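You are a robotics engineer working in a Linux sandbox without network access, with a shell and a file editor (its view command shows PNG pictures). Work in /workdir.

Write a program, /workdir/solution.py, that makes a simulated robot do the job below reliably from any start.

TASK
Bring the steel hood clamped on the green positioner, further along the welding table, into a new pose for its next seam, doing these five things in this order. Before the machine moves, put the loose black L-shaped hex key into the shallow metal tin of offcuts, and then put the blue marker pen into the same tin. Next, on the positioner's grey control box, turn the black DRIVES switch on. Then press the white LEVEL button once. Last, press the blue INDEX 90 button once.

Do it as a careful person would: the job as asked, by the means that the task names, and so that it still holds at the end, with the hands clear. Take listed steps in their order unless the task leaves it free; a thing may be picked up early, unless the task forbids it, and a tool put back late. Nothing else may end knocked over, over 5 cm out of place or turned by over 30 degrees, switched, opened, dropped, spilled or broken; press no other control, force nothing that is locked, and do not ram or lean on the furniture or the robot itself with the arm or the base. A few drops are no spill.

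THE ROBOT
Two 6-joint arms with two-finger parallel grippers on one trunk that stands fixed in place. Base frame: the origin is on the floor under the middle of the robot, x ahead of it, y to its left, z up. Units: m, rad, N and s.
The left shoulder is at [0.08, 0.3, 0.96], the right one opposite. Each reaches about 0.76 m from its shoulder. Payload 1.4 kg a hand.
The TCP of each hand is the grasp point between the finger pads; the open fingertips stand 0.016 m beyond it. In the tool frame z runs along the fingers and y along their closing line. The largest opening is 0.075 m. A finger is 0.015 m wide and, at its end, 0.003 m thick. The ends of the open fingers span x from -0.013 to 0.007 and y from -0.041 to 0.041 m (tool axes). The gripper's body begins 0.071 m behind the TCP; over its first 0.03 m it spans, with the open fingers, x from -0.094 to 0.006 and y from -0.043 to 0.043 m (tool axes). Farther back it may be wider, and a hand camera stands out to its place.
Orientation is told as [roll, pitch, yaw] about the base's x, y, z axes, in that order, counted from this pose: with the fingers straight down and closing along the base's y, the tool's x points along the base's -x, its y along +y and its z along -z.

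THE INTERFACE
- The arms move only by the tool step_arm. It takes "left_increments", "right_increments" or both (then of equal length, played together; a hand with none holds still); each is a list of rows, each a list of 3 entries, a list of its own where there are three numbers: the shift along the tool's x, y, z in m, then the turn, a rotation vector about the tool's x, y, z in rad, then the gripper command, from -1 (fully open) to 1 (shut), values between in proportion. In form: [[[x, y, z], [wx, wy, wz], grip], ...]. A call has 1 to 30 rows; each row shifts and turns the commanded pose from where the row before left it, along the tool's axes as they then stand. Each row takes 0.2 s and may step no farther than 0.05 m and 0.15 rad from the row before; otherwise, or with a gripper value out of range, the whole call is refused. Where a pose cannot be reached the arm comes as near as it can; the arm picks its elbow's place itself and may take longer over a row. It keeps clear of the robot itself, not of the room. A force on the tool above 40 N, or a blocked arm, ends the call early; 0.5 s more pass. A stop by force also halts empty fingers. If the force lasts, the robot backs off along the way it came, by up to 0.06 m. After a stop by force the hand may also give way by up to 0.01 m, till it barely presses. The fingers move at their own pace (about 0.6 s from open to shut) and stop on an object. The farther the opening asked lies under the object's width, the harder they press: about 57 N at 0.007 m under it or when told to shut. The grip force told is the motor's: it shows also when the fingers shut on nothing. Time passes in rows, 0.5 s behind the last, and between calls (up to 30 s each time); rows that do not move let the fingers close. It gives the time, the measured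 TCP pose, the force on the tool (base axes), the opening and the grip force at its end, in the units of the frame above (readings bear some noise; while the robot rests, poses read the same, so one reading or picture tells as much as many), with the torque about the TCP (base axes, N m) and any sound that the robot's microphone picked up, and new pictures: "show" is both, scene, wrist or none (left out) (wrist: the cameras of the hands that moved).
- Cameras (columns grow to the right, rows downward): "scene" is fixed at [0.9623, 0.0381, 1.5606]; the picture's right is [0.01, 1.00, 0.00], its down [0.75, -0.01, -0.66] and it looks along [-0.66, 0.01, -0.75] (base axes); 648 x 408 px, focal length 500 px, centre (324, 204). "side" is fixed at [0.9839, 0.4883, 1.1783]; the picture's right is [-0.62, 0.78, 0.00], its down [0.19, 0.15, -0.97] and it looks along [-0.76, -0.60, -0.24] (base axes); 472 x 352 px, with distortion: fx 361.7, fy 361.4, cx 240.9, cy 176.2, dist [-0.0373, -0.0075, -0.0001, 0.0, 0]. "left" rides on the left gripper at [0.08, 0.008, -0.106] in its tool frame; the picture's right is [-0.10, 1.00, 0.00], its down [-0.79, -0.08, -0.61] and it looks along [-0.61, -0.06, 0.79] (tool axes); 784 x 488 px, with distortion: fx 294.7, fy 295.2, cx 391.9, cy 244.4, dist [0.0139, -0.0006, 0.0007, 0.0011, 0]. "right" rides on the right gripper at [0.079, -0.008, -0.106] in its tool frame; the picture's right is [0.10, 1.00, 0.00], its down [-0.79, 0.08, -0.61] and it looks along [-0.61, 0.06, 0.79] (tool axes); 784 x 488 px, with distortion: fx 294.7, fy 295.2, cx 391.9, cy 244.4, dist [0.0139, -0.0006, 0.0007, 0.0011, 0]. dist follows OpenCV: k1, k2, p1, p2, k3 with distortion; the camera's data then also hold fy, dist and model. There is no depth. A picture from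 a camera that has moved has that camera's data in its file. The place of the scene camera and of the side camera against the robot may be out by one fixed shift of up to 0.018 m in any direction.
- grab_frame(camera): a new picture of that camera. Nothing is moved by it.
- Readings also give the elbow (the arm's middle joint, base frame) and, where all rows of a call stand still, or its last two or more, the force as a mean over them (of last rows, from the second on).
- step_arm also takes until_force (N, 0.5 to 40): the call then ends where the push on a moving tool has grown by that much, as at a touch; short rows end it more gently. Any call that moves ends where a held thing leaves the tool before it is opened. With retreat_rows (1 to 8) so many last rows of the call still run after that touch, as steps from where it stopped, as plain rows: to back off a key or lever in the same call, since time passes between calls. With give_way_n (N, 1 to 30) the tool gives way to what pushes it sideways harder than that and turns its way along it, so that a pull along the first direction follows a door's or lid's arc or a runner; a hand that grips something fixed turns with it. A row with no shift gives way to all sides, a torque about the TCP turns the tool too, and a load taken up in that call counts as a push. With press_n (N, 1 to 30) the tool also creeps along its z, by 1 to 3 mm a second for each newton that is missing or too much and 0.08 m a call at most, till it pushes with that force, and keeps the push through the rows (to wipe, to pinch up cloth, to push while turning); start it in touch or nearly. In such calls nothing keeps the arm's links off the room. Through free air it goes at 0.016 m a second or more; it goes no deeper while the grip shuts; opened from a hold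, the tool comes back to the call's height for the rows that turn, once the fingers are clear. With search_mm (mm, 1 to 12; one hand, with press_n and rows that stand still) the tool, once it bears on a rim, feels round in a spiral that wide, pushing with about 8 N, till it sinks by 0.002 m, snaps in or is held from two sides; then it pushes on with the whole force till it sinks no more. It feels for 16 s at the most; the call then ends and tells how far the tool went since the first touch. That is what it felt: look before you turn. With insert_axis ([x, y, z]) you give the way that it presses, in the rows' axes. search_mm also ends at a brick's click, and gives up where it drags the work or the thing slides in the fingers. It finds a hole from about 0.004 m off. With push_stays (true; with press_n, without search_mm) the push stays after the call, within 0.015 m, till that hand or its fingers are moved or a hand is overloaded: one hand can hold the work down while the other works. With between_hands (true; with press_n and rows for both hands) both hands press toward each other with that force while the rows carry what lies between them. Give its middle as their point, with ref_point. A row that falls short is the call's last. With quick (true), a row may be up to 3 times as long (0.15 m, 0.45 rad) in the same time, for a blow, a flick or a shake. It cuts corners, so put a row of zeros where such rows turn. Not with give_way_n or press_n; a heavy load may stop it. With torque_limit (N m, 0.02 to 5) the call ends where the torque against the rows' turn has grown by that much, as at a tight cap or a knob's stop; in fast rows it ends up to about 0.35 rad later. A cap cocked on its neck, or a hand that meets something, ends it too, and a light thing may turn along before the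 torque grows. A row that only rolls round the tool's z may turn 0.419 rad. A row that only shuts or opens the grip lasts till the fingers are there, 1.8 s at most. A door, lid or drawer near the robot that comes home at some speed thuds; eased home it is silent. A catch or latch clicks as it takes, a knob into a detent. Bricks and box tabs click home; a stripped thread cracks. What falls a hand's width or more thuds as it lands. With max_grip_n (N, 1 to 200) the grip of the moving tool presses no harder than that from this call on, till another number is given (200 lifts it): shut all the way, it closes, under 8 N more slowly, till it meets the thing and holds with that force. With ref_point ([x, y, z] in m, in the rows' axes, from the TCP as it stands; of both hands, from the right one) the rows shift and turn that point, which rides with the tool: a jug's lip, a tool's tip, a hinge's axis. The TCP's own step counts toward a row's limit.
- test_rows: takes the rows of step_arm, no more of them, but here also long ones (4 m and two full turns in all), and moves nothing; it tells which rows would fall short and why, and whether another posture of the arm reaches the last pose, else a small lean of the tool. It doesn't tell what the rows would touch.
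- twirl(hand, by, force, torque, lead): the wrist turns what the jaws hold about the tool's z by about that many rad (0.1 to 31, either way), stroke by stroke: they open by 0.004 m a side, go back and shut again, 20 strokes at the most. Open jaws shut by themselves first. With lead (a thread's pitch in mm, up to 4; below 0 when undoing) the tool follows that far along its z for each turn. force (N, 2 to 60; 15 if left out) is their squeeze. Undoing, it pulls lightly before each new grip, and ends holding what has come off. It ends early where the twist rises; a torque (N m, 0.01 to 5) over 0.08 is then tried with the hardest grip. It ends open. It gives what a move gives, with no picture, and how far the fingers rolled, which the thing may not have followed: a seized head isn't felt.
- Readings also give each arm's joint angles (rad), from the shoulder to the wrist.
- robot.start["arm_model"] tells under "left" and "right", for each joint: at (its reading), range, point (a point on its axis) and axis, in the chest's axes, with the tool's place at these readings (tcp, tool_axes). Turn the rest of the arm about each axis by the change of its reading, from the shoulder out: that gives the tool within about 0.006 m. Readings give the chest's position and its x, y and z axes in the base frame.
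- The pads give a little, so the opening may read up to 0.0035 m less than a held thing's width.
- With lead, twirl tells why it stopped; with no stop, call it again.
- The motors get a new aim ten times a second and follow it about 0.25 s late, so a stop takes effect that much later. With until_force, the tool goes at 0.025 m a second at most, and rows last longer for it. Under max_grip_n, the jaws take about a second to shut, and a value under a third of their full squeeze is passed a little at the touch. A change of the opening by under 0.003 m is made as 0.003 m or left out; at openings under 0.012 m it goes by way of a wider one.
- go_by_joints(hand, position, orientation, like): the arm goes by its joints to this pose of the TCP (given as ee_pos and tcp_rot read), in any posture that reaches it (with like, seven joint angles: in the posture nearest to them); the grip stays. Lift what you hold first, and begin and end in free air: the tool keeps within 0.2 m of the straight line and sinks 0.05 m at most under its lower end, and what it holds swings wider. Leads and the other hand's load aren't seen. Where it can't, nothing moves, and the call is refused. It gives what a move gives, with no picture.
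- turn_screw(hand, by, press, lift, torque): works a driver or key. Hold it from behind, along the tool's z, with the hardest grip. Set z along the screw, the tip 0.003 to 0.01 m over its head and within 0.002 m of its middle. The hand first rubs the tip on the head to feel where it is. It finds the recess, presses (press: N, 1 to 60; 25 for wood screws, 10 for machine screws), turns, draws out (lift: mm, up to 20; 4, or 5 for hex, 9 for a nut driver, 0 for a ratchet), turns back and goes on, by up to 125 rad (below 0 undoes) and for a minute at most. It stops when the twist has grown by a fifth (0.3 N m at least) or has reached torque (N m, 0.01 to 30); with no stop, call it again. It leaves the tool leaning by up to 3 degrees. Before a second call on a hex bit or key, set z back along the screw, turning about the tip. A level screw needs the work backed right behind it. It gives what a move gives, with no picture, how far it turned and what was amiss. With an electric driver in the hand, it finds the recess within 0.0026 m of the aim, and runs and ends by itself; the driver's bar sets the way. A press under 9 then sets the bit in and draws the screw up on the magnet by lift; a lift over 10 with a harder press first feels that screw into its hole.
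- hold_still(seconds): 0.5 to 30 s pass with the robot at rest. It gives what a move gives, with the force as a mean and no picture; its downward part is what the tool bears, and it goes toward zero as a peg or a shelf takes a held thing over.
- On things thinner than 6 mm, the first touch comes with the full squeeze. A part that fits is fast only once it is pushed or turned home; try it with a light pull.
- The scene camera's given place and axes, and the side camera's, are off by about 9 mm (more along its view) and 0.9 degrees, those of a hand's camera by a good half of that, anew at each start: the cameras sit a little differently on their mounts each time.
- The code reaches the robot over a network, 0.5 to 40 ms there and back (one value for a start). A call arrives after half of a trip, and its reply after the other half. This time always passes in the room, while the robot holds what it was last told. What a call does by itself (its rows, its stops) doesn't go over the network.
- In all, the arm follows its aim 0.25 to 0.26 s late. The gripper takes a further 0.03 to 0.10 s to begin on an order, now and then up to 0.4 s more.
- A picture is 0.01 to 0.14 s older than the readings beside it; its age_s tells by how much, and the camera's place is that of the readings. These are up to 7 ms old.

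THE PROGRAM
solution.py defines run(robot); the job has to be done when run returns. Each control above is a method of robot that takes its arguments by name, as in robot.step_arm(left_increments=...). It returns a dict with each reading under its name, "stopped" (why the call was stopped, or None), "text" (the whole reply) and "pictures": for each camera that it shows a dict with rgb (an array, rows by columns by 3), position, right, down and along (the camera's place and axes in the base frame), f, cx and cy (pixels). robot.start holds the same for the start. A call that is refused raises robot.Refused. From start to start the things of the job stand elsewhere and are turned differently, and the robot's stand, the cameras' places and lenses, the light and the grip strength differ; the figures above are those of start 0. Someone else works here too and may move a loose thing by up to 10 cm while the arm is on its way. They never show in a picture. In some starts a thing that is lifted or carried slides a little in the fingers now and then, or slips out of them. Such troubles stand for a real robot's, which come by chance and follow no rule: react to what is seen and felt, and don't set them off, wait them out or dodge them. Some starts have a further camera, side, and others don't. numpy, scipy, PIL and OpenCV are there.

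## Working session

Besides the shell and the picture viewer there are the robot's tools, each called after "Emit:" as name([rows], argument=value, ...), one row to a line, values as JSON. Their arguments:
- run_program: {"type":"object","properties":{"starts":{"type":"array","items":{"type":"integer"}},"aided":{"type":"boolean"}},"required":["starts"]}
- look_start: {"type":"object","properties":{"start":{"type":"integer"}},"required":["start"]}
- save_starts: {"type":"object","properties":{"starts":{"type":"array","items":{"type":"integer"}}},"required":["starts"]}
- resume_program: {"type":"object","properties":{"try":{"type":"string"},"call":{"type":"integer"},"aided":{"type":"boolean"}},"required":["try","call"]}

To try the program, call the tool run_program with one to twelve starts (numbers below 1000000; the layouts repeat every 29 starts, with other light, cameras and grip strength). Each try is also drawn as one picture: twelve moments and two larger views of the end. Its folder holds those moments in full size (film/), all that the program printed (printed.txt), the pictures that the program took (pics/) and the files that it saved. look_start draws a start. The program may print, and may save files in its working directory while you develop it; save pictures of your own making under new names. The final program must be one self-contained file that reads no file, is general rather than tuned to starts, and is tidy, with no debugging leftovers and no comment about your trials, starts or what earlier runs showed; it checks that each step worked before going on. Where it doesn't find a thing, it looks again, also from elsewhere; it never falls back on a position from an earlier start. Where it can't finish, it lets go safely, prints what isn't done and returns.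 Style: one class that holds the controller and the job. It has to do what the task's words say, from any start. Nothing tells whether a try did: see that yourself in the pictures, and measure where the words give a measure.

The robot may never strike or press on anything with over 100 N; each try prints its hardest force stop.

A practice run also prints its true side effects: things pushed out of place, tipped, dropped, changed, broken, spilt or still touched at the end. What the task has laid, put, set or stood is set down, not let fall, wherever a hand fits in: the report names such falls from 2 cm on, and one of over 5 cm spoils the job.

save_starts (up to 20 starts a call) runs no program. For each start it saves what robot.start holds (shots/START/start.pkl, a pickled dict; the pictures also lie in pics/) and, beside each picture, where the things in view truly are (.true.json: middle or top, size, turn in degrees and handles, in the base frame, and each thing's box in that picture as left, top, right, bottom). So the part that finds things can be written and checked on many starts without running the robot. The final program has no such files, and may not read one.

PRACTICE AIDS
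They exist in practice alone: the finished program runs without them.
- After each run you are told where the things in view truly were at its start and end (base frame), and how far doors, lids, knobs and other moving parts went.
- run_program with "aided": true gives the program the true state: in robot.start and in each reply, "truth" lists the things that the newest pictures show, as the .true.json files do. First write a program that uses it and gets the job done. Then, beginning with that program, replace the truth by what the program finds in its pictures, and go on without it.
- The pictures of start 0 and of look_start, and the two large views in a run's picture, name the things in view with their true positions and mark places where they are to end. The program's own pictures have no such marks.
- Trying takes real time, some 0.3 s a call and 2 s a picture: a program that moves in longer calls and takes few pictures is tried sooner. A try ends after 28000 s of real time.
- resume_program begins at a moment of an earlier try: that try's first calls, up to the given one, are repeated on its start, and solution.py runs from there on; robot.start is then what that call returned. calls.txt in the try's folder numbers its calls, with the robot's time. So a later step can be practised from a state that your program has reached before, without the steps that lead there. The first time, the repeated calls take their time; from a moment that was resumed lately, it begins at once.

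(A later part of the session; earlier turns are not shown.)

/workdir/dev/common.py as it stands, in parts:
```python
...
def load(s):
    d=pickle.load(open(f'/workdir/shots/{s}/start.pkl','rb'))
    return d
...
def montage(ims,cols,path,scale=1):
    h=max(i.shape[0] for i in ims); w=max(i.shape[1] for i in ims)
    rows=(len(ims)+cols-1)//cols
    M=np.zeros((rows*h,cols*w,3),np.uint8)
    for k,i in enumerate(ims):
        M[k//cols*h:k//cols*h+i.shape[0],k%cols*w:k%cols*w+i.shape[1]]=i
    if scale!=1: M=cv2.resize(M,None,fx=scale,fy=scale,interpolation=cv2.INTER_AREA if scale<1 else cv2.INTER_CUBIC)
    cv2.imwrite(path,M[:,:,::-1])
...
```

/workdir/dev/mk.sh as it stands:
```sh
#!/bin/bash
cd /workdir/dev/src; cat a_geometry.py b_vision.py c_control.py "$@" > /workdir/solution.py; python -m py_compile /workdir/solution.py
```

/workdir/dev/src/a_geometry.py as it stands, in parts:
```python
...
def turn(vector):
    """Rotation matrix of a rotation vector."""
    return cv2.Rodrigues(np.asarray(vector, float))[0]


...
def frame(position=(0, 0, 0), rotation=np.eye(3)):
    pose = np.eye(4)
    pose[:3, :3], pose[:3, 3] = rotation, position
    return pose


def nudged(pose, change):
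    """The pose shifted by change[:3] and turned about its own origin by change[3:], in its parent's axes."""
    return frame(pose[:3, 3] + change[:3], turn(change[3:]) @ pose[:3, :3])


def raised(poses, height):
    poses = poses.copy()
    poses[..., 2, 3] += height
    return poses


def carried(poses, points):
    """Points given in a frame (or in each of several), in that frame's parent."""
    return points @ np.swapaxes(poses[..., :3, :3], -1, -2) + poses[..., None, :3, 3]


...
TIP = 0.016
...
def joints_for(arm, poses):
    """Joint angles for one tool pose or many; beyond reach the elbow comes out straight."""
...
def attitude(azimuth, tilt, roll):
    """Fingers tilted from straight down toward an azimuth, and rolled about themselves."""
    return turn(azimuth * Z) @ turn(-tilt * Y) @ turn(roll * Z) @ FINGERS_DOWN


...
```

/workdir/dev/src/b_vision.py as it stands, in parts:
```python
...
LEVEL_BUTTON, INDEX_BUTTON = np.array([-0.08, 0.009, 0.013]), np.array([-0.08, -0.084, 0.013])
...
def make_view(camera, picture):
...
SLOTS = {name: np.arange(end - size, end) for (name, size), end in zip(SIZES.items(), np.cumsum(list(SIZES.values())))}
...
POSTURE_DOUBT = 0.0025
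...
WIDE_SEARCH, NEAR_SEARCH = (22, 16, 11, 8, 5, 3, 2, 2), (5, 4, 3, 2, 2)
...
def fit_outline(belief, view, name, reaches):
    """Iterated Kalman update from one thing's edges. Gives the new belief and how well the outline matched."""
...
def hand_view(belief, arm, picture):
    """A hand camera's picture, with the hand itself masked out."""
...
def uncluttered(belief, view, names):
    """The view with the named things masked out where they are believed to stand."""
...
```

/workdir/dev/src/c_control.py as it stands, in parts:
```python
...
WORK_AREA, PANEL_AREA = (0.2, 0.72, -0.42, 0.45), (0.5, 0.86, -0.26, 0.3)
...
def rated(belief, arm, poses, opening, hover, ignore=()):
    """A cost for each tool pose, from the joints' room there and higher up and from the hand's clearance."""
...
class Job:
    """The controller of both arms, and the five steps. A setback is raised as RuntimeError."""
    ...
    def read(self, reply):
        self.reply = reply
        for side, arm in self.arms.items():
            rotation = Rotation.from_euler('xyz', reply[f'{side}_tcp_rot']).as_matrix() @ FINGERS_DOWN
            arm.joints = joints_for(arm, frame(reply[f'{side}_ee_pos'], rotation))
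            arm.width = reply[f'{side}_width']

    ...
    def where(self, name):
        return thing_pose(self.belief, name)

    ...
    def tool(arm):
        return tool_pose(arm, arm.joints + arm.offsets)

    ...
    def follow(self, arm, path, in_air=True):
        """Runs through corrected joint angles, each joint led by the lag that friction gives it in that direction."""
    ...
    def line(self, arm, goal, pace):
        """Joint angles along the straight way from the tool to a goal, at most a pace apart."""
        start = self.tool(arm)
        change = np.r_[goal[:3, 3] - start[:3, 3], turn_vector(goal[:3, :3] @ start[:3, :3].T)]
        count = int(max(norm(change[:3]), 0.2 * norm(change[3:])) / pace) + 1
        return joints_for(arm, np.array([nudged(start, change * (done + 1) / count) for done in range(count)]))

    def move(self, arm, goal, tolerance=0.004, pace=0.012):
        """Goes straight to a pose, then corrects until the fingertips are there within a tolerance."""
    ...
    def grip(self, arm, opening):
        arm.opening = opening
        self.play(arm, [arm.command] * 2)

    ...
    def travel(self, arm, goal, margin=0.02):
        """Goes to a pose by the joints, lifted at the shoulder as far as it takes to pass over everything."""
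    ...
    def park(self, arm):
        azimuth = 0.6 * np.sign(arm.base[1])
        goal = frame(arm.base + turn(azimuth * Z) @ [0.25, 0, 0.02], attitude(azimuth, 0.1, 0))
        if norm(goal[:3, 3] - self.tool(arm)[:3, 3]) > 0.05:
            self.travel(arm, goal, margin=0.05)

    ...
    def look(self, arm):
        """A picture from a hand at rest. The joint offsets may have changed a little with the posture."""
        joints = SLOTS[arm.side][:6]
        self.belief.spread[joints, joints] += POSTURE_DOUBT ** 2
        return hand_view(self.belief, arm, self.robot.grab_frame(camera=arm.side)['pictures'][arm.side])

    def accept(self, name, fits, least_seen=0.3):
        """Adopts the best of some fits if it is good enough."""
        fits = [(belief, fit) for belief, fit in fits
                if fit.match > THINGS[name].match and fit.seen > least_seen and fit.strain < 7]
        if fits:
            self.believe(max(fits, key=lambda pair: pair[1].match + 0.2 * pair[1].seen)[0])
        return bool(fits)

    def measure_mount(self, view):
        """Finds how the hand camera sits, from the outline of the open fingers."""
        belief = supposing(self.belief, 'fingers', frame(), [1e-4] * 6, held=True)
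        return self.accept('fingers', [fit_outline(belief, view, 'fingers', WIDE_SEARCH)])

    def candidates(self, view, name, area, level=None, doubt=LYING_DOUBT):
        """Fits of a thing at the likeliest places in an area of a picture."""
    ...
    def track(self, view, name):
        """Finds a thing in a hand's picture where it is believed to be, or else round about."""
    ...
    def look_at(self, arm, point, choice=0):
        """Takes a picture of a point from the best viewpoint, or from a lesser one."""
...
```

```bash
cd /workdir; cat dev/src/c_control.py; cat dev/src/x_debug.py; cat dev/src/e_knob2.py
```

```text
# ---------------------------------------------------------------------------------------------------- obstacles

# Middle x and y, half sizes and top of the box, its row of buttons, the switch and the stop button (panel frame).
PANEL_BLOCKS = {'box': (-0.036, -0.1035, 0.095, 0.145, 0.001), 'buttons': (-0.08, -0.106, 0.013, 0.128, 0.013),
                'switch': (0, 0, 0.017, 0.017, KNOB_TOP), 'stop': (0.009, -0.203, 0.025, 0.025, 0.042)}
BODIES = {'key': np.vstack([np.linspace(a, b, 6) for a, b in zip(KEY_AXIS, KEY_AXIS[1:])]),
          'marker': np.linspace(-MARKER_HALF * X, MARKER_HALF * X, 12)}
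HIDDEN_BY = {'panel': (), 'tin': ('panel',), 'key': ('panel', 'tin'), 'marker': ('panel',)}
TRANSIT_FLOOR = 0.848
WORK_AREA, PANEL_AREA = (0.2, 0.72, -0.42, 0.45), (0.5, 0.86, -0.26, 0.3)


def outside(beyond):
    """Distance to a block from how far a point lies beyond each of its faces; negative inside."""
    return norm(np.maximum(beyond, 0), axis=-1) + np.minimum(beyond.max(-1), 0)


def clearance(belief, points, ignore=()):
    """The least distance from each set of points to the control box, the tin's walls and the lying marker."""
    gaps = [np.ones(points.shape[:-1])]
    local = {name: carried(inv(thing_pose(belief, name)), points) for name in ('panel', 'tin', 'marker')
             if name in belief.poses and name not in belief.held and name not in ignore}
    if 'panel' in local:
        flat, height = local['panel'][..., :2], local['panel'][..., 2:]
        gaps += [outside(np.concatenate([abs(flat - size[:2]) - size[2:4], height - size[4]], -1))
                 for name, size in PANEL_BLOCKS.items() if name not in ignore]
    if 'tin' in local:
        wall = abs(outside(abs(local['tin'][..., :2]) - TIN_HALF)) - 0.0015
        gaps.append(outside(np.stack([wall, local['tin'][..., 2]], -1)))
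    if 'marker' in local:
        gaps.append(outside(abs(local['marker']) - [MARKER_HALF, MARKER_RADIUS, MARKER_RADIUS]))
    return np.min(gaps, 0).min(-1)


def rated(belief, arm, poses, opening, hover, ignore=()):
    """A cost for each tool pose, from the joints' room there and higher up and from the hand's clearance."""
    room = np.minimum(joint_room(arm, poses), joint_room(arm, raised(poses, hover)))
    costs, usable = np.full(len(poses), np.inf), room > 0.05
    left, right, body, camera = hand_parts(opening)
    points = carried(poses[usable], np.r_[left, right, body, camera])
    gap = np.minimum(clearance(belief, points, ignore), points[:, 2 * len(left):, 2].min(1) - TABLE - 0.01)
    costs[usable] = np.where(gap > 0.003, 3 * np.maximum(0.3 - room[usable], 0) + 70 * np.maximum(0.02 - gap, 0), np.inf)
    return costs


def around(point, span):
    return point[0] - span, point[0] + span, point[1] - span, point[1] + span


# ---------------------------------------------------------------------------------------------------- the job


class Job:
    """The controller of both arms, and the five steps. A setback is raised as RuntimeError."""

    def __init__(self, robot):
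        self.robot = robot
        self.arms = {side: make_arm(side, robot.start) for side in SIDES}
        self.belief = first_belief()
        self.read(robot.start)
        for arm in self.arms.values():
            arm.command = tool_pose(arm, arm.joints)

    # ------------------------------------------------------------------------------------------------ moving

    def read(self, reply):
        self.reply = reply
        for side, arm in self.arms.items():
            rotation = Rotation.from_euler('xyz', reply[f'{side}_tcp_rot']).as_matrix() @ FINGERS_DOWN
            arm.joints = joints_for(arm, frame(reply[f'{side}_ee_pos'], rotation))
            arm.width = reply[f'{side}_width']

    def believe(self, belief):
        self.belief = belief
        for side, arm in self.arms.items():
            arm.offsets = belief.mean[SLOTS[side][:6]]

    def where(self, name):
        return thing_pose(self.belief, name)

    @staticmethod
    def tool(arm):
        return tool_pose(arm, arm.joints + arm.offsets)

    def play(self, arm, commands, **options):
        """Sends commanded poses as rows."""
        rows, grip = [], float(np.clip(1 - 2 * arm.opening / WIDEST, -1, 1))
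        for command in commands:
            step = inv(arm.command) @ command
            shift, twist = step[:3, 3], turn_vector(step[:3, :3])
            count = int(max(norm(shift) / 0.048, norm(twist) / 0.145)) + 1
            rows += [[(shift @ turn(twist * done / count) / count).tolist(), (twist / count).tolist(), grip]
                     for done in range(count)]
            arm.command = command
        for first in range(0, len(rows), 30):
            self.read(self.robot.step_arm(**{f'{arm.side}_increments': rows[first:first + 30]}, **options))
            if self.reply['stopped'] or 'out of reach' in self.reply['text']:
                arm.command = tool_pose(arm, arm.joints)
                raise RuntimeError(f"the {arm.side} arm stopped early ({self.reply['stopped'] or 'out of reach'})")

    def follow(self, arm, path, in_air=True):
        """Runs through corrected joint angles, each joint led by the lag that friction gives it in that direction."""
        goals, commands = np.array(path) - arm.offsets, []
        for before, goal in zip([arm.joints, *goals], goals):
            arm.rising = np.where(abs(goal - before) > 0.001, goal > before, arm.rising)
            commands.append(tool_pose(arm, goal + arm.lead[arm.rising, range(6)]))
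        self.play(arm, commands)
        if in_air:
            arm.lead[arm.rising, range(6)] += np.clip(goals[-1] - arm.joints, -0.02, 0.02) * [.8, .8, .6, .6, .7, .7]
            arm.lead = np.clip(arm.lead, -0.06, 0.06)

    def line(self, arm, goal, pace):
        """Joint angles along the straight way from the tool to a goal, at most a pace apart."""
        start = self.tool(arm)
        change = np.r_[goal[:3, 3] - start[:3, 3], turn_vector(goal[:3, :3] @ start[:3, :3].T)]
        count = int(max(norm(change[:3]), 0.2 * norm(change[3:])) / pace) + 1
        return joints_for(arm, np.array([nudged(start, change * (done + 1) / count) for done in range(count)]))

    def move(self, arm, goal, tolerance=0.004, pace=0.012):
        """Goes straight to a pose, then corrects until the fingertips are there within a tolerance."""
        for _ in range(7):
            self.follow(arm, self.line(arm, goal, pace))
            tool = self.tool(arm)
            miss = ((goal - tool) @ [0, 0, TIP, 1])[:3] * [1, 1, 0.6]
            if norm(miss) < tolerance and norm(turn_vector(goal[:3, :3] @ tool[:3, :3].T)) < 12 * tolerance:
                return
            if norm(miss) > 0.025:
                raise RuntimeError(f'the {arm.side} arm is held up')

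    def grip(self, arm, opening):
        arm.opening = opening
        self.play(arm, [arm.command] * 2)

    def bulk(self, arm):
        """Points over the hand and what it holds, in the tool frame."""
        load = [carried(self.where(arm.load), BODIES[arm.load])] if arm.load else []
        return np.vstack([*hand_parts(max(arm.width, arm.opening)), *load])

    def travel(self, arm, goal, margin=0.02):
        """Goes to a pose by the joints, lifted at the shoulder as far as it takes to pass over everything."""
        start, end, bulk = arm.joints + arm.offsets, joints_for(arm, goal), self.bulk(arm)
        for lift in np.arange(0, 0.5, 0.03):
            corners, path = [start, start - lift * np.eye(6)[1], end - lift * np.eye(6)[1], end], [start]
            for a, b in zip(corners, corners[1:]):
                count = int(np.ceil(norm((b - a) * [0.6, 0.6, 0.4, 0.3, 0.3, 0.25]) / 0.03))
                path += list(np.linspace(a, b, count + 1)[1:])
            points = carried(np.array([tool_pose(arm, joints) for joints in path]), bulk)
            gaps = np.minimum(clearance(self.belief, points), points[..., 2].min(1) - TRANSIT_FLOOR)
            to_end = np.minimum(gaps[0] + 0.015 * np.arange(len(gaps)), gaps[-1] + 0.015 * np.arange(len(gaps))[::-1])
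            if (gaps > np.minimum(margin, to_end) - 0.003).all():
                return self.follow(arm, path[1:] or path)
        raise RuntimeError(f'the {arm.side} arm finds no clear way')

    def park(self, arm):
        azimuth = 0.6 * np.sign(arm.base[1])
        goal = frame(arm.base + turn(azimuth * Z) @ [0.25, 0, 0.02], attitude(azimuth, 0.1, 0))
        if norm(goal[:3, 3] - self.tool(arm)[:3, 3]) > 0.05:
            self.travel(arm, goal, margin=0.05)

    # ------------------------------------------------------------------------------------------------ seeing

    def look(self, arm):
        """A picture from a hand at rest. The joint offsets may have changed a little with the posture."""
        joints = SLOTS[arm.side][:6]
        self.belief.spread[joints, joints] += POSTURE_DOUBT ** 2
        return hand_view(self.belief, arm, self.robot.grab_frame(camera=arm.side)['pictures'][arm.side])

    def accept(self, name, fits, least_seen=0.3):
        """Adopts the best of some fits if it is good enough."""
        fits = [(belief, fit) for belief, fit in fits
                if fit.match > THINGS[name].match and fit.seen > least_seen and fit.strain < 7]
        if fits:
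            self.believe(max(fits, key=lambda pair: pair[1].match + 0.2 * pair[1].seen)[0])
        return bool(fits)

    def measure_mount(self, view):
        """Finds how the hand camera sits, from the outline of the open fingers."""
        belief = supposing(self.belief, 'fingers', frame(), [1e-4] * 6, held=True)
        return self.accept('fingers', [fit_outline(belief, view, 'fingers', WIDE_SEARCH)])

    def candidates(self, view, name, area, level=None, doubt=LYING_DOUBT):
        """Fits of a thing at the likeliest places in an area of a picture."""
        thing, reaches = THINGS[name], WIDE_SEARCH[2:] if view.arm else NEAR_SEARCH
        state = self.belief.mean
        unsure = view.arm and self.belief.spread[SLOTS[view.camera][2], SLOTS[view.camera][2]] > 0.02 ** 2
        lifts = (-0.016, -0.008, 0, 0.008, 0.016) if unsure else (0,)
        poses = [raised(pose, -lift) for lift in lifts for pose in
                 propose(view, camera_pose(view, state), thing, area, (level or thing.level) + lift, 6 // len(lifts) + 1)]
        return [fit_outline(supposing(self.belief, name, pose, doubt), view, name, reaches) for pose in poses]

    def track(self, view, name):
        """Finds a thing in a hand's picture where it is believed to be, or else round about."""
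        view = uncluttered(self.belief, view, HIDDEN_BY[name])
        pose = self.where(name)
        belief = self.belief if name == 'panel' else supposing(self.belief, name, pose, LYING_DOUBT)
        fit = fit_outline(belief, view, name, WIDE_SEARCH[3:])
        if fit[1].match > THINGS[name].match + 0.12 and self.accept(name, [fit]):
            return True
        return self.accept(name, [fit] + self.candidates(view, name, around(pose[:3, 3], 0.13)))

    def look_at(self, arm, point, choice=0):
        """Takes a picture of a point from the best viewpoint, or from a lesser one."""
        azimuth = np.arctan2(*(point - arm.base)[1::-1])
        sight = unit(np.array([-0.25, 0, 1]))
        rotations = [attitude(azimuth, tilt, roll)
                     for tilt, roll in product(np.radians(range(-5, 70, 5)), np.radians(range(-100, 101, 25)))]
        poses = np.array([frame(point - rotation @ (MOUNTS[arm.side] + 0.25 * sight), rotation) for rotation in rotations])
        lowest = carried(poses, self.bulk(arm))[..., 2].min(1)
        poses[:, 2, 3] += np.maximum(0.94 - lowest, 0)
        costs = (rated(self.belief, arm, poses, arm.opening, 0) + np.arccos(-poses[:, 2, :3] @ sight)
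                 + 0.1 * norm(joints_for(arm, poses) - arm.joints, axis=1) + 5 * np.maximum(0.94 - lowest, 0))
        for _ in range(choice):
            taken = poses[costs.argmin(), :3, :3]
            costs += 2 * (np.trace(poses[:, :3, :3] @ taken.T, axis1=1, axis2=2) > 1 + 2 * np.cos(1.0))
        if not np.isfinite(costs.min()):
            raise RuntimeError(f'the {arm.side} arm has no viewpoint')
        self.travel(arm, poses[costs.argmin()], margin=0.04)
        return self.look(arm)


np.set_printoptions(precision=4, suppress=True, linewidth=200)
def pr(*a):
    with open('trace.txt', 'a') as f: print(*a, file=f)
def truth_of(reply, name):
    return next((t for t in reply.get('truth') or [] if t['name'] == name), None)
def draw(view, belief, names, scale=1):
    im = np.clip(view.rgb, 0, 255).astype(np.uint8).copy()
    for name in names:
        rel = inv(camera_pose(view, belief.mean, name in belief.held)) @ thing_pose(belief, name); E = THINGS[name].outline(inv(rel)[:3, 3]); t = trace_edges(view, rel, E, 3, name != 'fingers')
        for u, s, g in zip(pixels(view, carried(rel, E[:, :3])), t.seen, t.found & (abs(t.shift) < 1.1)):
            cv2.circle(im, tuple((u + .5).astype(int).tolist()), 1, (0, 255, 0) if g else (255, 0, 0) if s else (0, 0, 255), -1)
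    return im
def run(robot):
    j = Job(robot)
    for side, arm in j.arms.items():
        pr('mount', j.measure_mount(hand_view(j.belief, arm, robot.start['pictures'][side])))
    view = make_view('scene', robot.start['pictures']['scene'])
    pr(j.accept('panel', j.candidates(view, 'panel', PANEL_AREA)))
    pr(j.accept('tin', j.candidates(uncluttered(j.belief, view, ['panel']), 'tin', WORK_AREA)))
    for arm in j.arms.values(): j.park(arm)
    P = j.where('panel'); arm = j.arms['left' if P[1, 3] > 0.04 else 'right']
    view = j.look_at(arm, carried(P, np.array([[-0.04, -0.08, 0]]))[0]); pr(j.track(view, 'panel'), j.where('panel')[:3, 3])
    j.grip(arm, 0)
    P = j.where('panel'); az = np.arctan2(*(P[:3, 3] - arm.base)[1::-1])
    opts = list(product(np.radians((-15, 0, 15)), np.radians(range(0, 62, 3)), np.radians((-100, -90, -80))))
    corner = np.array([0.0065, 0, TIP])
    def pose(R, xy, z=0.013): return frame(carried(j.where('panel'), np.array([[*xy, z]]))[0] - R @ corner, R)
    poses = np.array([pose(attitude(az + a, t, r), (-0.004, -0.01)) for a, t, r in opts])
    c = rated(j.belief, arm, poses, 0, 0.03, ['switch']) + np.array([t + 0.5 * abs(a) + 0.5 * abs(r + 1.57) for a, t, r in opts])
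    R = poses[c.argmin(), :3, :3]; pr(arm.side, np.degrees(opts[c.argmin()]), c.min())
    def report(tag):
        g = robot.grab_frame(camera=arm.side); v = hand_view(j.belief, arm, g['pictures'][arm.side])
        tip = lambda: carried(inv(j.where('panel')) @ j.tool(arm), corner[None])[0] * 1e3
        t0 = tip(); i = SLOTS[arm.side][:6]; j.belief.spread[i, i] += POSTURE_DOUBT ** 2; ok = j.accept('panel', [fit_outline(j.belief, v, 'panel', WIDE_SEARCH[2:])], 0.1)
        k = truth_of(g, 'drives switch')
        pr(tag, 'tip', t0.round(1), ok, tip().round(1), 'cmd-read', ((arm.command - tool_pose(arm, arm.joints))[:3, 3] * 1e3).round(1), 'F', j.reply[arm.side + '_wrist_force'], k and k['now'],
           [l for l in j.reply['text'].split('\n') if not l.startswith(('left', 'right', 't:', 'chest'))])
    j.travel(arm, pose(R, (-0.003, -0.032), 0.05)); report('hover')
    j.move(arm, pose(R, (-0.003, -0.032), 0.03), 0.002); report('low')
    j.move(arm, pose(R, (-0.003, -0.03)), 0.0012, 0.005); report('start')
    j.move(arm, pose(R, (-0.003, -0.024)), 0.0012, 0.005); report('start')
    j.move(arm, pose(R, (-0.004, -0.018)), 0.0015, 0.005); report('start')
    base = arm.joints + arm.lead[arm.rising, range(6)] - arm.joints; wind = np.zeros(6)
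    goal = joints_for(arm, pose(R, (-0.006, -0.007))) - arm.offsets
    for k in range(40):
        wind += 0.7 * (goal - arm.joints)
        j.play(arm, [tool_pose(arm, goal + base + wind)])
        g = robot.grab_frame(camera=arm.side); kn = truth_of(g, 'drives switch')
        F = np.array(j.reply[arm.side + '_wrist_force']); a = arm.joints[0]
        pr(k, (carried(inv(j.where('panel')) @ j.tool(arm), corner[None])[0] * 1e3).round(1), 'lag', ((goal + base + wind - arm.joints) * 1e3).round(), 'Ft %.1f' % (F @ [-np.sin(a), np.cos(a), 0]), F, j.reply[arm.side + '_wrist_torque'], kn and kn['now'],
           [l for l in j.reply['text'].split('\n') if not l.startswith(('left', 'right', 't:', 'chest'))])
        if kn and kn['now'] > 60 or norm(wind) > 0.45: break
    j.follow(arm, [arm.joints + arm.offsets], in_air=False); report('relaxed')
    j.follow(arm, j.line(arm, raised(j.tool(arm), 0.05), 0.01), in_air=False); report('up')
    j.park(arm); robot.grab_frame(camera='scene')
```

View /workdir/start0/pics/000_scene.png

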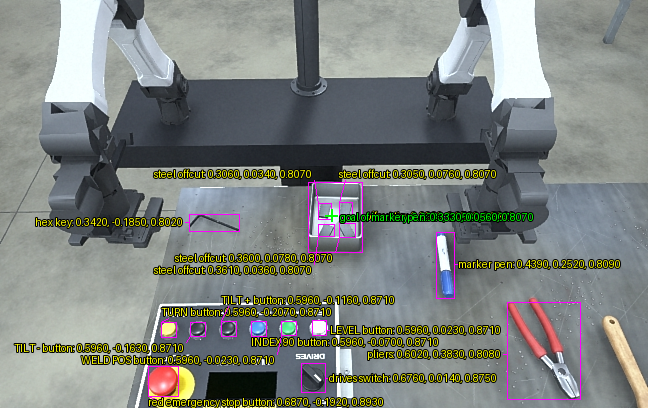

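```bash
cd /workdir; ls runs; ls runs/008*; cat runs/008*/trace.txt | cut -c1-220 | head -80; cat dev/tv.py; ls shots | head -50
```

```text
003_start0
004_start0
004_start17
004_start9
005_start0
006_start0
007_start0
008_start0
calls.txt
film
film.png
pics
printed.txt
solution.py
trace.txt
mount True
mount True
True
True
True [0.6736 0.0286 0.862 ]
right [  0.  48. -90.] 1.6156840542543192
hover tip [  0.2 -34.2  52.3] False [  0.2 -34.2  52.3] cmd-read [-0.1 -0.5 -8.4] F [-8.9, -2.9, -0.6] 0.0 []
low tip [ -4.2 -31.7  28.5] True [ -3.2 -25.5  26.4] cmd-read [-1.   1.9 -9.2] F [7.8, 2.5, 1.8] 0.0 []
start tip [ -3.2 -30.   13.7] False [ -3.2 -30.   13.7] cmd-read [-0.3 -1.4  7. ] F [9.3, 3.1, -0.6] 0.0 []
start tip [ -2.6 -25.1  12.5] False [ -2.6 -25.1  12.5] cmd-read [ 1.3 -1.4 -6.9] F [-2.7, -1.1, 0.4] 0.0 []
start tip [ -3.3 -17.6  13.8] False [ -3.3 -17.6  13.8] cmd-read [-0.7  1.3 -7.6] F [5.8, 2.0, 1.2] 0.0 []
0 [ -2.4 -11.2  12.5] lag [17. 19. -9.  0. 13.  7.] Ft -2.0 [-13.7  -7.6   0.4] [0.03, -0.08, 0.03] 0.5 []
1 [ -2.5 -10.8  12.7] lag [ 18.  13.   7. -14.  28.   4.] Ft -2.4 [-6.1 -5.   1.4] [-0.02, -0.02, 0.04] 0.6 []
2 [ -2.6 -10.3  13.4] lag [ 19.  10.  17. -20.  39.   1.] Ft -2.4 [7.3 0.3 1.9] [-0.02, 0.1, 0.01] 0.5 []
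3 [-2.  -9.9 12.1] lag [22. 10.  4.  5. 45.  1.] Ft -3.3 [9. 0. 2.] [-0.07, 0.07, -0.05] 0.6 []
4 [-2.3 -9.8 12.2] lag [ 25.  12. -10.  29.  49.  -4.] Ft -2.0 [11.8  2.5  0.6] [-0.06, 0.08, -0.14] 1.4 []
5 [-2.5 -9.3 12.2] lag [ 27.  13. -22.  50.  55.  -8.] Ft -3.4 [ 8.  -0.5 -0.4] [0.04, -0.05, -0.01] 1.6 []
6 [-8.2 -5.9 11.3] lag [ 27.  11. -20.  38.  38.  -9.] Ft -3.6 [-0.3 -4.  -0.3] [-0.03, -0.14, -0.09] 25.1 []
7 [-10.3  -4.   11.6] lag [ 24.  11. -15.  23.  30.  -7.] Ft -1.7 [ 2.3 -0.9 -0.8] [-0.01, -0.08, 0.01] 42.0 []
8 [-10.1  -4.2  11.4] lag [ 22.   8. -10.  11.  18.  -3.] Ft -2.2 [ 0.8 -2.1  1. ] [0.0, 0.01, -0.05] 42.3 []
9 [-10.3  -4.2  11.7] lag [19.  8. -5. -5. 14. -0.] Ft -2.4 [ 1.  -2.2  0.9] [0.03, 0.02, -0.03] 44.9 []
10 [-10.1  -4.1  11.9] lag [ 16.   7.   1. -20.  11.   4.] Ft -1.8 [5.9 0.5 1.3] [-0.09, 0.09, -0.01] 46.2 []
11 [-9.7 -4.  11.4] lag [ 12.   9.  -4. -20.   8.   8.] Ft -1.1 [5.1 0.9 0.1] [-0.03, 0.12, -0.02] 48.7 []
12 [-9.3 -4.2 11.2] lag [  9.   8.  -5. -25.   7.   8.] Ft -1.2 [-1.7 -2.   1.3] [-0.08, 0.12, 0.02] 48.7 []
13 [-8.7 -4.3 11.2] lag [  6.   7.  -3. -31.   5.   6.] Ft -0.9 [-7.1 -3.8 -0.6] [0.03, 0.07, 0.07] 48.7 []
14 [-8.3 -4.6 11.5] lag [  3.   5.   0. -37.   4.   8.] Ft 0.1 [-4.1 -1.6  0.6] [-0.06, 0.12, -0.02] 48.7 []
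15 [-7.9 -5.4 11.8] lag [  1.   5.  -1. -39.   3.  10.] Ft -0.0 [-4.6 -1.9 -0.4] [-0.09, 0.06, 0.0] 48.7 []
16 [-6.9 -6.2 12.2] lag [  1.   5.  -1. -40.   3.   8.] Ft 0.1 [-2.8 -1.   0.1] [-0.1, 0.09, -0.01] 48.8 []
17 [-4.9 -5.5 12.1] lag [  0.   5. -14. -13.   2.   8.] Ft -0.4 [-10.1  -4.5  -0.3] [0.0, -0.07, 0.06] 49.3 []
18 [-4.2 -6.4 14.9] lag [  1.   6. -16.  -4.   2.   7.] Ft -0.4 [-3.2 -1.7 -0.3] [-0.05, -0.06, 0.04] 49.3 []
19 [-4.4 -6.3 14.7] lag [  1.   5. -16.   4.  -2.   6.] Ft -0.8 [-5.2 -2.9 -0.8] [-0.08, -0.07, 0.02] 49.3 []
20 [-4.  -5.7 17.2] lag [ 1.  3. -0. -3. -2.  6.] Ft -0.2 [-7.5 -3.2 -0.2] [0.08, -0.09, 0.0] 49.3 []
21 [-3.9 -5.9 17.3] lag [ 0.  4.  5. -0. -1.  4.] Ft 0.4 [ 4.3  2.2 -0.2] [0.0, 0.03, 0.11] 49.3 []
22 [-6.4 -6.3 11.2] lag [ -0.   5. -11.  15.  -3.   3.] Ft -0.2 [ 1.5  0.4 -1.1] [0.0, -0.01, -0.01] 49.3 []
23 [-5.9 -7.6 11. ] lag [  1.   5. -18.  22.  -4.   2.] Ft 0.4 [-7.9 -2.7 -0.8] [0.01, -0.09, 0.0] 49.3 []
24 [-6.7 -8.1 11.9] lag [  2.   4. -11.   8.  -3.   2.] Ft -0.6 [ 5.5  1.6 -1.5] [-0.05, 0.08, -0.01] 49.3 []
25 [-7.6 -7.3 11.9] lag [  0.   5. -13.   2.   0.   1.] Ft 0.1 [3.  1.3 0.2] [0.04, 0.08, 0.03] 49.3 []
26 [-6.5 -8.4 12. ] lag [  2.   5. -12.  -3.   0.  -1.] Ft -0.0 [-3.9 -1.6  1.3] [-0.09, 0.07, 0.01] 49.3 []
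27 [-6.3 -6.6 14. ] lag [  1.   5.  -5. -11.   1.   2.] Ft -0.2 [-6.7 -2.9 -0.4] [-0.04, 0.07, -0.09] 49.3 []
28 [-5.  -6.3 15.6] lag [  0.   4.   1. -10.   1.   2.] Ft 0.5 [1.3 1.1 1.2] [-0.04, 0.01, -0.01] 49.3 []
29 [-4.5 -6.4 15.1] lag [ 1.  5. -0. -1.  1.  2.] Ft 0.0 [3.9 1.6 0.6] [-0.01, 0.03, -0.01] 49.3 []
30 [-4.5 -6.6 14.9] lag [ 1.  5. -1.  5.  1.  2.] Ft -0.2 [3.7 1.3 0.4] [-0.02, 0.01, -0.01] 49.3 []
31 [-6.1 -7.6 10.9] lag [ 1.  5. -9. 11.  2.  4.] Ft -0.0 [-8.5 -3.4 -1.1] [-0.01, -0.11, 0.01] 49.3 []
32 [-6.4 -7.1 11.6] lag [  0.   6. -13.  13.   4.   5.] Ft 0.5 [-4.1 -1.1 -1.6] [-0.02, -0.08, -0.01] 49.3 []
33 [-6.4 -8.2 11.2] lag [  2.   5. -12.   9.   3.   6.] Ft -0.5 [-12.3  -5.4  -1.6] [0.03, -0.13, -0.03] 49.3 []
34 [-5.9 -6.5 14.3] lag [ 1.  4. -6.  4.  2.  4.] Ft 0.4 [ 0.8  0.8 -0.5] [-0.04, 0.02, 0.02] 49.3 []
35 [-5.8 -6.8 14.1] lag [ 1.  3.  1. -3.  3.  3.] Ft -0.2 [-0.8 -0.5  0.9] [-0.05, -0.01, 0.02] 49.3 []
36 [-5.8 -6.9 13.7] lag [ 1.  3.  1. -3.  2.  1.] Ft -0.7 [5.3 1.4 0.6] [-0.09, 0.01, -0.01] 49.3 []
37 [-5.8 -7.  13.4] lag [ 2.  3.  2. -4.  2. -0.] Ft 1.5 [-1.8  0.9  0.1] [-0.05, 0.01, 0.02] 49.3 []
38 [-6.  -7.  12.9] lag [ 2.  3.  2. -3.  3.  3.] Ft -1.4 [ 0.9 -1.2 -0.3] [-0.01, 0.04, -0.05] 49.3 []
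39 [-6.8 -6.  13.1] lag [-0.  4. -0. -3.  2.  5.] Ft -0.6 [9.2 3.1 0.5] [-0.04, 0.04, 0.02] 49.3 []
relaxed tip [-7.  -6.  12.1] False [-7.  -6.  12.1] cmd-read [-0.4  1.3 -6.7] F [0.3, -0.2, 1.0] 49.3 []
up tip [-7.6 -5.7 63. ] True [-7.9 -4.9 62.3] cmd-read [ 1.   1.4 13.5] F [-3.5, -0.9, -3.1] 49.3 []
import sys,time
exec(open('/workdir/dev/src/a_geometry.py').read()+open('/workdir/dev/src/b_vision.py').read())
from common import load,truth,montage,getlog
np.set_printoptions(precision=4,suppress=True,linewidth=170)
def read(arm,o):
    T=frame(o[arm.side+'_ee_pos'],Rotation.from_euler('xyz',o[arm.side+'_tcp_rot']).as_matrix()@FINGERS_DOWN)
    arm.joints=joints_for(arm,T); arm.width=o[arm.side+'_width']; return T
def draw(view,belief,names,scale=1,mask=True):
    im=np.clip(view.rgb,0,255).astype(np.uint8).copy()
    if mask: im[view.clear<0.5]=im[view.clear<0.5]*[1,.75,.75]
    im=cv2.resize(im,None,fx=scale,fy=scale,interpolation=cv2.INTER_CUBIC)
    for name in names:
        rel=inv(camera_pose(view,belief.mean,name in belief.held))@thing_pose(belief,name); E=THINGS[name].outline(inv(rel)[:3,3]); t=trace_edges(view,rel,E,3,name!='fingers')
        for u,s,g in zip(pixels(view,carried(rel,E[:,:3])),t.seen,t.found&(abs(t.shift)<1.1)):
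            cv2.circle(im,tuple(((u+.5)*scale).astype(int).tolist()),1 if scale>1 else 0,(0,255,0) if g else (255,0,0) if s else (0,0,255),-1)
    return im
TN={'panel':'drives switch','tin':'offcut tin','key':'hex key','marker':'marker pen'}
0
1
10
11
12
13
14
15
16
17
18
19
2
20
21
22
23
24
25
26
27
28
29
3
30
31
32
33
34
35
36
37
38
39
4
5
6
7
8
9
```

```bash
cd /workdir; ls runs/008_start0/pics | head -20; ls runs/008_start0/pics | wc -l; cat dev/common.py; python - <<'E'
import json,glob,collections
c=collections.Counter()
for s in range(29):
    t=json.load(open(glob.glob(f'/workdir/shots/{s}/pics/*scene*.true.json')[0]))
    t=t if isinstance(t,list) else t.get('things',t)
    k=[x for x in t if x['name']=='drives switch']
    if k: c[tuple(round(v,3) for v in k[0]['centre'][:2])]+=1
print(sorted(c.items()))
E
```

```text
000_left.json
000_left.png
000_right.json
000_right.png
000_scene.json
000_scene.png
000_side.json
000_side.png
007_right.json
007_right.png
011_right.json
011_right.png
013_right.json
013_right.png
020_right.json
020_right.png
024_right.json
024_right.png
026_right.json
026_right.png
106
import pickle, json, numpy as np, cv2, glob, os
def load(s):
    d=pickle.load(open(f'/workdir/shots/{s}/start.pkl','rb'))
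    return d
def truth(s):
    T={}
    for c in ['scene','left','right','side']:
        p=f'/workdir/shots/{s}/pics/000_{c}.true.json'
        if os.path.exists(p):
            for t in json.load(open(p))['things']:
                n=t['name']
                if n=='steel offcut':
                    T.setdefault('offcuts',[])
                    if not any(o['centre']==t['centre'] for o in T['offcuts']): T['offcuts'].append(t)
                else: T.setdefault(n,t)
    return T
def montage(ims,cols,path,scale=1):
    h=max(i.shape[0] for i in ims); w=max(i.shape[1] for i in ims)
    rows=(len(ims)+cols-1)//cols
    M=np.zeros((rows*h,cols*w,3),np.uint8)
    for k,i in enumerate(ims):
        M[k//cols*h:k//cols*h+i.shape[0],k%cols*w:k%cols*w+i.shape[1]]=i
    if scale!=1: M=cv2.resize(M,None,fx=scale,fy=scale,interpolation=cv2.INTER_AREA if scale<1 else cv2.INTER_CUBIC)
    cv2.imwrite(path,M[:,:,::-1])
from scipy.spatial.transform import Rotation as Rot
from scipy.optimize import least_squares
np.set_printoptions(precision=4,suppress=True,linewidth=170)
def KD(p):
    return np.array([[p['f'],0,p['cx']],[0,p.get('fy',p['f']),p['cy']],[0,0,1.]]),np.array(p.get('dist',np.zeros(5)),float)
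def campose(p):
    R=np.array([p['right'],p['down'],p['along']]).T; u,_,vt=np.linalg.svd(R)
    return np.array(p['position'],float),u@vt
def proj(p,P,pose=None):
    c,R=pose or campose(p); K,D=KD(p); X=(np.atleast_2d(P)-c)@R
    x=X[:,0]/X[:,2];y=X[:,1]/X[:,2];r2=x*x+y*y; k=1+D[0]*r2+D[1]*r2*r2
    xd=x*k+2*D[2]*x*y+D[3]*(r2+2*x*x); yd=y*k+D[2]*(r2+2*y*y)+2*D[3]*x*y
    return np.c_[K[0,0]*xd+K[0,2],K[1,1]*yd+K[1,2]]
def ray(p,uv,pose=None):
    c,R=pose or campose(p); K,D=KD(p)
    n=cv2.undistortPoints(np.array(uv,float).reshape(-1,1,2),K,D).reshape(-1,2)
    return c,np.c_[n,np.ones(len(n))]@R.T
def onz(p,uv,z,pose=None):
    c,d=ray(p,uv,pose); return c+d*((z-c[2])/d[:,2])[:,None]
def rect(p,x0,x1,y0,y1,z,res,pose=None):
    xs=np.arange(x1,x0,-res); ys=np.arange(y1,y0,-res); X,Y=np.meshgrid(xs,ys,indexing='ij')
    uv=proj(p,np.c_[X.ravel(),Y.ravel(),np.full(X.size,z)],pose).astype(np.float32)
    return cv2.remap(p['rgb'],uv[:,0].reshape(X.shape),uv[:,1].reshape(X.shape),cv2.INTER_CUBIC)
def getlog(r): return pickle.load(open(f'/workdir/runs/{r}/log.pkl','rb'))
[((0.626, -0.086), 2), ((0.626, -0.036), 2), ((0.676, -0.086), 4), ((0.676, -0.036), 7), ((0.676, 0.014), 5), ((0.676, 0.064), 1), ((0.726, -0.086), 5), ((0.726, 0.014), 2), ((0.726, 0.114), 1)]
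```

```bash
cd /workdir/dev; python - <<'E'
from common import *
fs=sorted(glob.glob('/workdir/runs/008_start0/pics/*_right.png'))
print([os.path.basename(f) for f in fs])
pick=[fs[1],fs[2],fs[3],fs[5],fs[-2],fs[-1]]
montage([cv2.imread(f)[:,:,::-1] for f in pick],2,'m0.png',1)
E
```

```text
['000_right.png', '007_right.png', '011_right.png', '013_right.png', '020_right.png', '024_right.png', '026_right.png', '028_right.png', '031_right.png', '033_right.png', '035_right.png', '037_right.png', '039_right.png', '041_right.png', '043_right.png', '046_right.png', '048_right.png', '050_right.png', '052_right.png', '054_right.png', '056_right.png', '058_right.png', '061_right.png', '063_right.png', '065_right.png', '067_right.png', '069_right.png', '071_right.png', '073_right.png', '076_right.png', '078_right.png', '080_right.png', '082_right.png', '084_right.png', '086_right.png', '088_right.png', '091_right.png', '093_right.png', '095_right.png', '097_right.png', '099_right.png', '101_right.png', '103_right.png', '106_right.png', '108_right.png', '110_right.png', '112_right.png', '114_right.png', '116_right.png']
```

View /workdir/dev/m0.png

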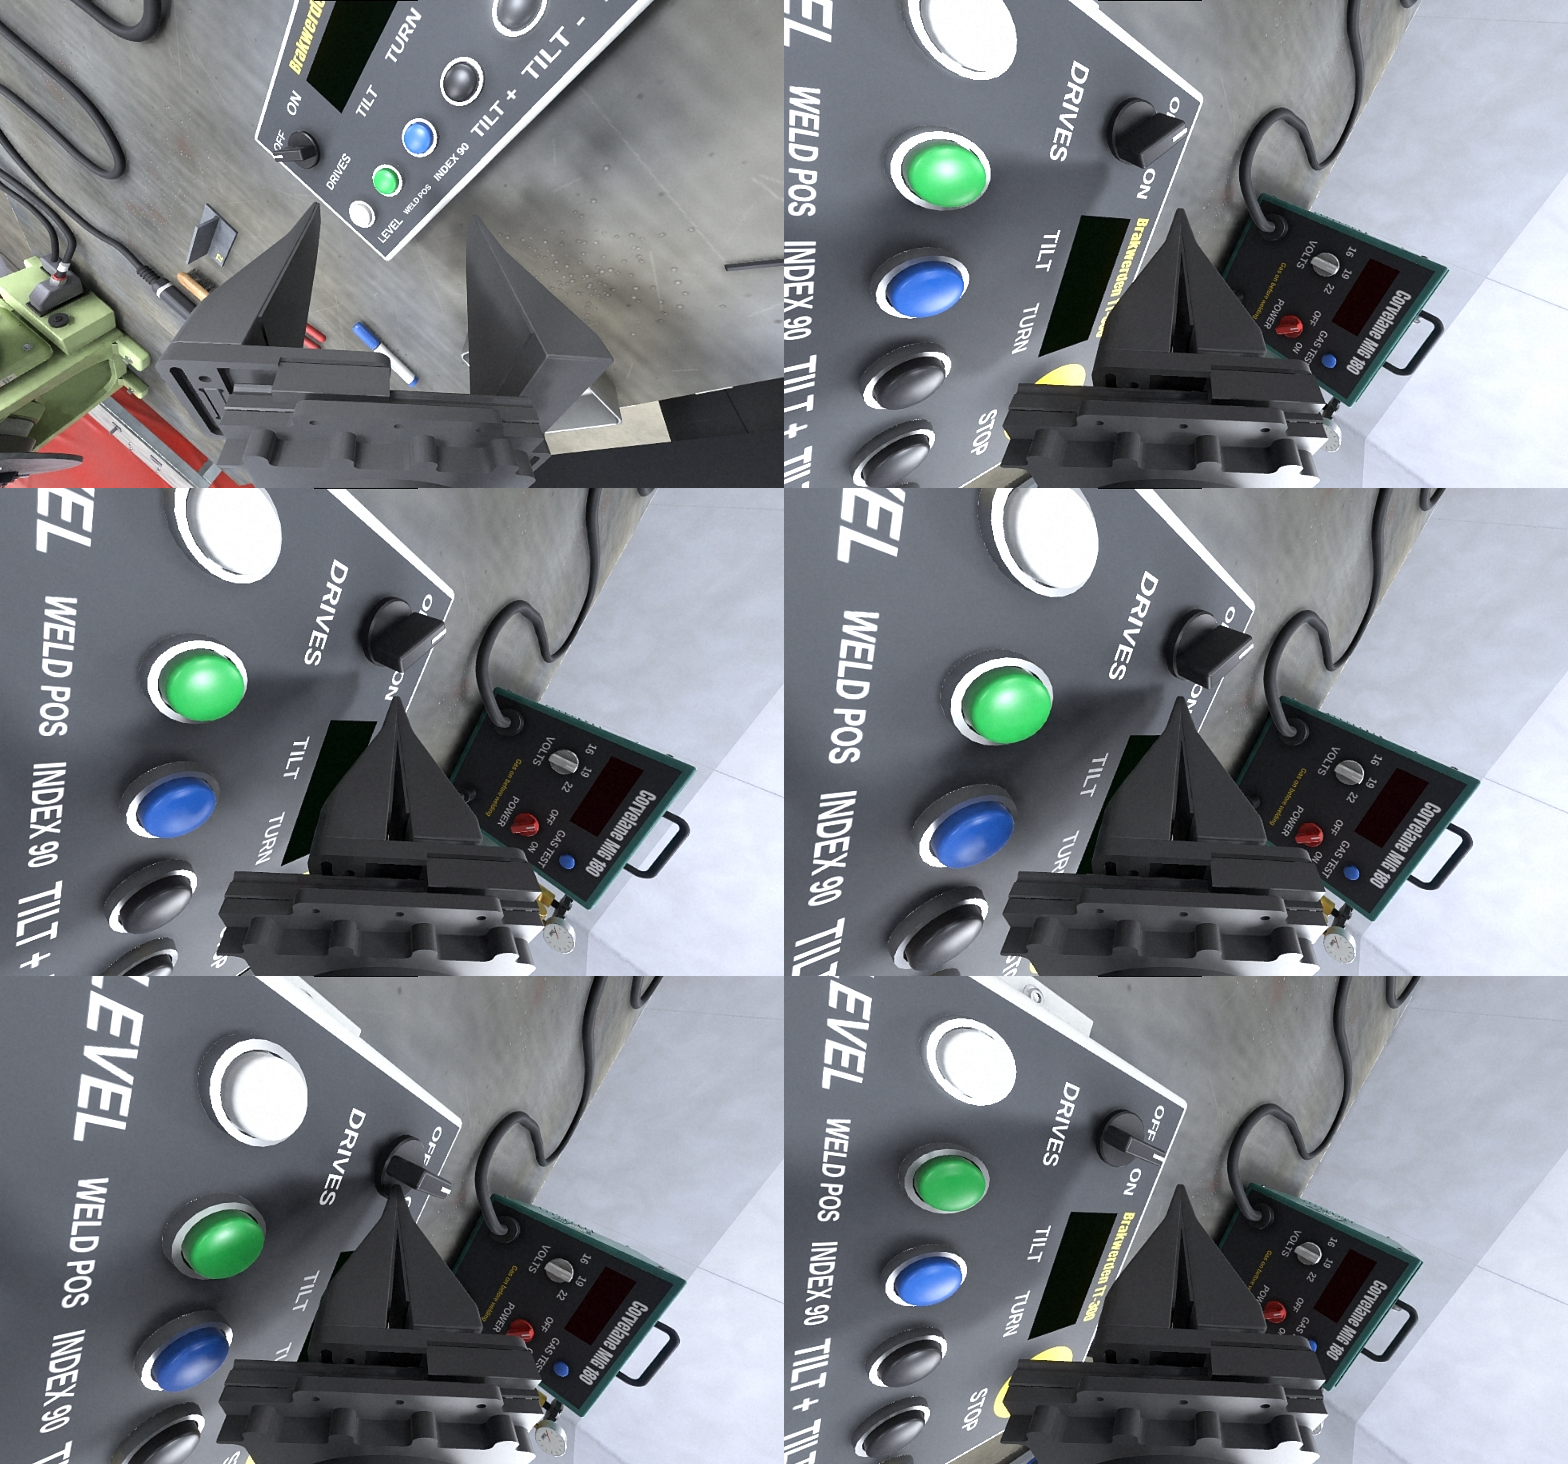

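```bash
cd /workdir/dev/src; cat > x_debug.py <<'E'


import pickle, copy
np.set_printoptions(precision=4, suppress=True, linewidth=200)
def pr(*a):
    with open('trace.txt', 'a') as f: print(*a, file=f)
def truth_of(reply, name):
    return next((t for t in reply.get('truth') or [] if t['name'] == name), None)
def extra(reply):
    return [l for l in reply['text'].split('\n') if l and not l.startswith(('left', 'right', 't:', 'chest'))]
LOOKS = []
def keep(tag, job, arm, picture, truth):
    LOOKS.append(tag)
    with open('look%03d.pkl' % len(LOOKS), 'wb') as f:
        pickle.dump(dict(tag=tag, belief=job.belief, arm=arm, picture=picture, truth=truth), f)
def _look(self, arm):
    joints = SLOTS[arm.side][:6]
    self.belief.spread[joints, joints] += POSTURE_DOUBT ** 2
    self.last = g = self.robot.grab_frame(camera=arm.side)
    keep(getattr(self, 'tag', ''), self, arm, g['pictures'][arm.side], g.get('truth'))
    return hand_view(self.belief, arm, g['pictures'][arm.side])
Job.look = _look
E
cat > e_knob3.py <<'E'
def run(robot):
    j = Job(robot)
    for side, arm in j.arms.items():
        pr('mount', j.measure_mount(hand_view(j.belief, arm, robot.start['pictures'][side])))
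    view = make_view('scene', robot.start['pictures']['scene'])
    pr(j.accept('panel', j.candidates(view, 'panel', PANEL_AREA)))
    pr(j.accept('tin', j.candidates(uncluttered(j.belief, view, ['panel']), 'tin', WORK_AREA)))
    for arm in j.arms.values(): j.park(arm)
    corner = np.array([0.0065, 0, TIP])
    def pose(R, p, tip=corner): return frame(carried(j.where('panel'), np.array([p]))[0] - R @ tip, R)
    opts = list(product(np.radians(range(10, 41, 5)), np.radians(range(0, 66, 3)), np.radians((-100, -90, -80))))
    best = []
    for arm in j.arms.values():
        poses = np.array([pose(attitude(*o), (-0.004, -0.01, 0.013)) for o in opts])
        c = rated(j.belief, arm, poses, 0, 0.03, ['switch']) + np.array([t + 0.5 * abs(a - 0.4) + 0.5 * abs(r + 1.57) for a, t, r in opts])
        pr(arm.side, np.degrees(opts[c.argmin()]), c.min()); best.append((c.min(), arm.side, poses[c.argmin(), :3, :3]))
    _, side, R = min(best, key=lambda b: b[:2]); arm = j.arms[side]
    view = j.look_at(arm, carried(j.where('panel'), np.array([[-0.04, -0.08, 0]]))[0]); pr(j.track(view, 'panel'), j.where('panel')[:3, 3])
    j.grip(arm, 0)
    tip = lambda c=corner: carried(inv(j.where('panel')) @ j.tool(arm), c[None])[0]
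    def report(tag, c=corner, fit=True):
        j.tag = tag; v = j.look(arm); t0 = tip(c)
        fits = [fit_outline(j.belief, v, 'panel', WIDE_SEARCH[k:]) for k in (0, 3)]
        ok = fit and j.accept('panel', fits, 0.1)
        pr(tag, 't %.1f' % j.reply['t'], 'tip', (t0 * 1e3).round(1), ok, [round(f.match, 2) for _, f in fits], (tip(c) * 1e3).round(1), [(truth_of(j.last, n) or {}).get('now') for n in ('drives switch', 'LEVEL button', 'INDEX 90 button')], extra(j.reply))
    def contact(theta):
        return turn(np.radians(225 - theta) * Z) @ [0.010, 0.0045, 0.013]
    start = contact(0) + 0.016 * R[:, 0] * -1 * [1, 1, 0]
    j.travel(arm, pose(R, start + 0.06 * Z)); report('hover')
    j.move(arm, pose(R, start + 0.025 * Z), 0.002); report('low')
    j.move(arm, pose(R, start), 0.0015, 0.005); report('start')
    j.move(arm, pose(R, (start + contact(0)) / 2), 0.0015, 0.005); report('near')
    wind = 0
    bearing = lambda p: np.arctan2(*(p - arm.base)[1::-1])
    path = [contact(t) for t in range(0, 91, 15)] + [contact(90) + k * 0.003 * Y for k in (1, 2)]
    for p in path:
        goal = pose(R, p)
        for _ in range(12):
            j.follow(arm, [joints_for(arm, goal) + wind * np.eye(6)[0]], in_air=False)
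            lag = bearing(carried(goal, corner[None])[0]) - bearing(carried(j.tool(arm), corner[None])[0])
            g = robot.grab_frame(camera=arm.side); kn = truth_of(g, 'drives switch')
            F = np.array(j.reply[arm.side + '_wrist_force']); a = arm.joints[0]
            pr((p * 1e3).round(1), (tip() * 1e3).round(1), 'wind %.0f lag %.1f' % (wind * 1e3, lag * 1e3), 'Ft %.1f' % (F @ [-np.sin(a), np.cos(a), 0]), kn and kn['now'], extra(j.reply))
            if lag < 0.003 or wind >= 0.08:
                wind = max(wind + min(lag, 0), 0); break
            wind = min(wind + min(1.5 * lag, 0.012), 0.08)
        else: break
        if wind >= 0.08 and lag >= 0.003: break
    back = nudged(j.tool(arm), np.r_[-0.005 * R[:, 0] * [1, 1, 0], 0, 0, 0])
    j.follow(arm, [joints_for(arm, back)], in_air=False); report('relaxed', fit=False)
    j.follow(arm, j.line(arm, raised(back, 0.05), 0.01), in_air=False); report('up')
    robot.grab_frame(camera='scene')
    view = j.look_at(arm, carried(j.where('panel'), np.array([[-0.01, -0.05, 0]]))[0]); pr(j.track(view, 'panel'), j.where('panel')[:3, 3])
    for button in (LEVEL_BUTTON, INDEX_BUTTON):
        az = bearing(j.where('panel')[:3, 3]); c0 = np.array([0, 0, TIP])
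        opts = list(product(az + np.radians((-15, 0, 15)), np.radians(range(0, 62, 3)), np.radians(range(-110, 111, 10))))
        poses = np.array([pose(attitude(*o), button + 0.002 * Z, c0) for o in opts])
        c = rated(j.belief, arm, poses, 0, 0.03, ['buttons']) + np.array([2 * t + 0.5 * abs(a - az) + 0.1 * abs(abs(r) - 1.57) for a, t, r in opts])
        R = poses[c.argmin(), :3, :3]; pr(arm.side, np.degrees(opts[c.argmin()]), c.min())
        corners = np.array([[x, y, TIP] for x in (-0.006, 0.0065) for y in (-0.003, 0.003)]); h = corners @ R[2]
        w = np.exp(-(h - h.min()) / 0.001); c0 = w @ corners / w.sum(); pr('c0', c0)
        j.travel(arm, pose(R, button + 0.05 * Z, c0)); report('bhover', c0)
        j.move(arm, pose(R, button + 0.02 * Z, c0), 0.002); report('blow', c0)
        j.move(arm, pose(R, button + 0.006 * Z, c0), 0.0015, 0.005); report('bnear', c0)
        goal = pose(R, button - 0.002 * Z, c0)
        for k in range(14):
            j.follow(arm, [joints_for(arm, raised(goal, -0.004 * k))], in_air=False)
            g = robot.grab_frame(camera=arm.side); F = j.reply[arm.side + '_wrist_force']
            pr(k, ((tip(c0) - button) * 1e3).round(1), F, [(truth_of(g, n) or {}).get('now') for n in ('LEVEL button', 'INDEX 90 button')], extra(j.reply))
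            if F[2] > 14 or tip(c0)[2] < button[2] - 0.009: break
        j.follow(arm, j.line(arm, raised(goal, 0.05), 0.02), in_air=False); report('bup', c0)
        for k in range(6):
            j.read(robot.hold_still(seconds=1.5)); pr(j.reply['t'], extra(j.reply)); robot.grab_frame(camera='scene'); robot.grab_frame(camera=arm.side)
    j.park(arm); robot.grab_frame(camera='scene')
E
../mk.sh x_debug.py e_knob3.py
```

```text
(no output)
```

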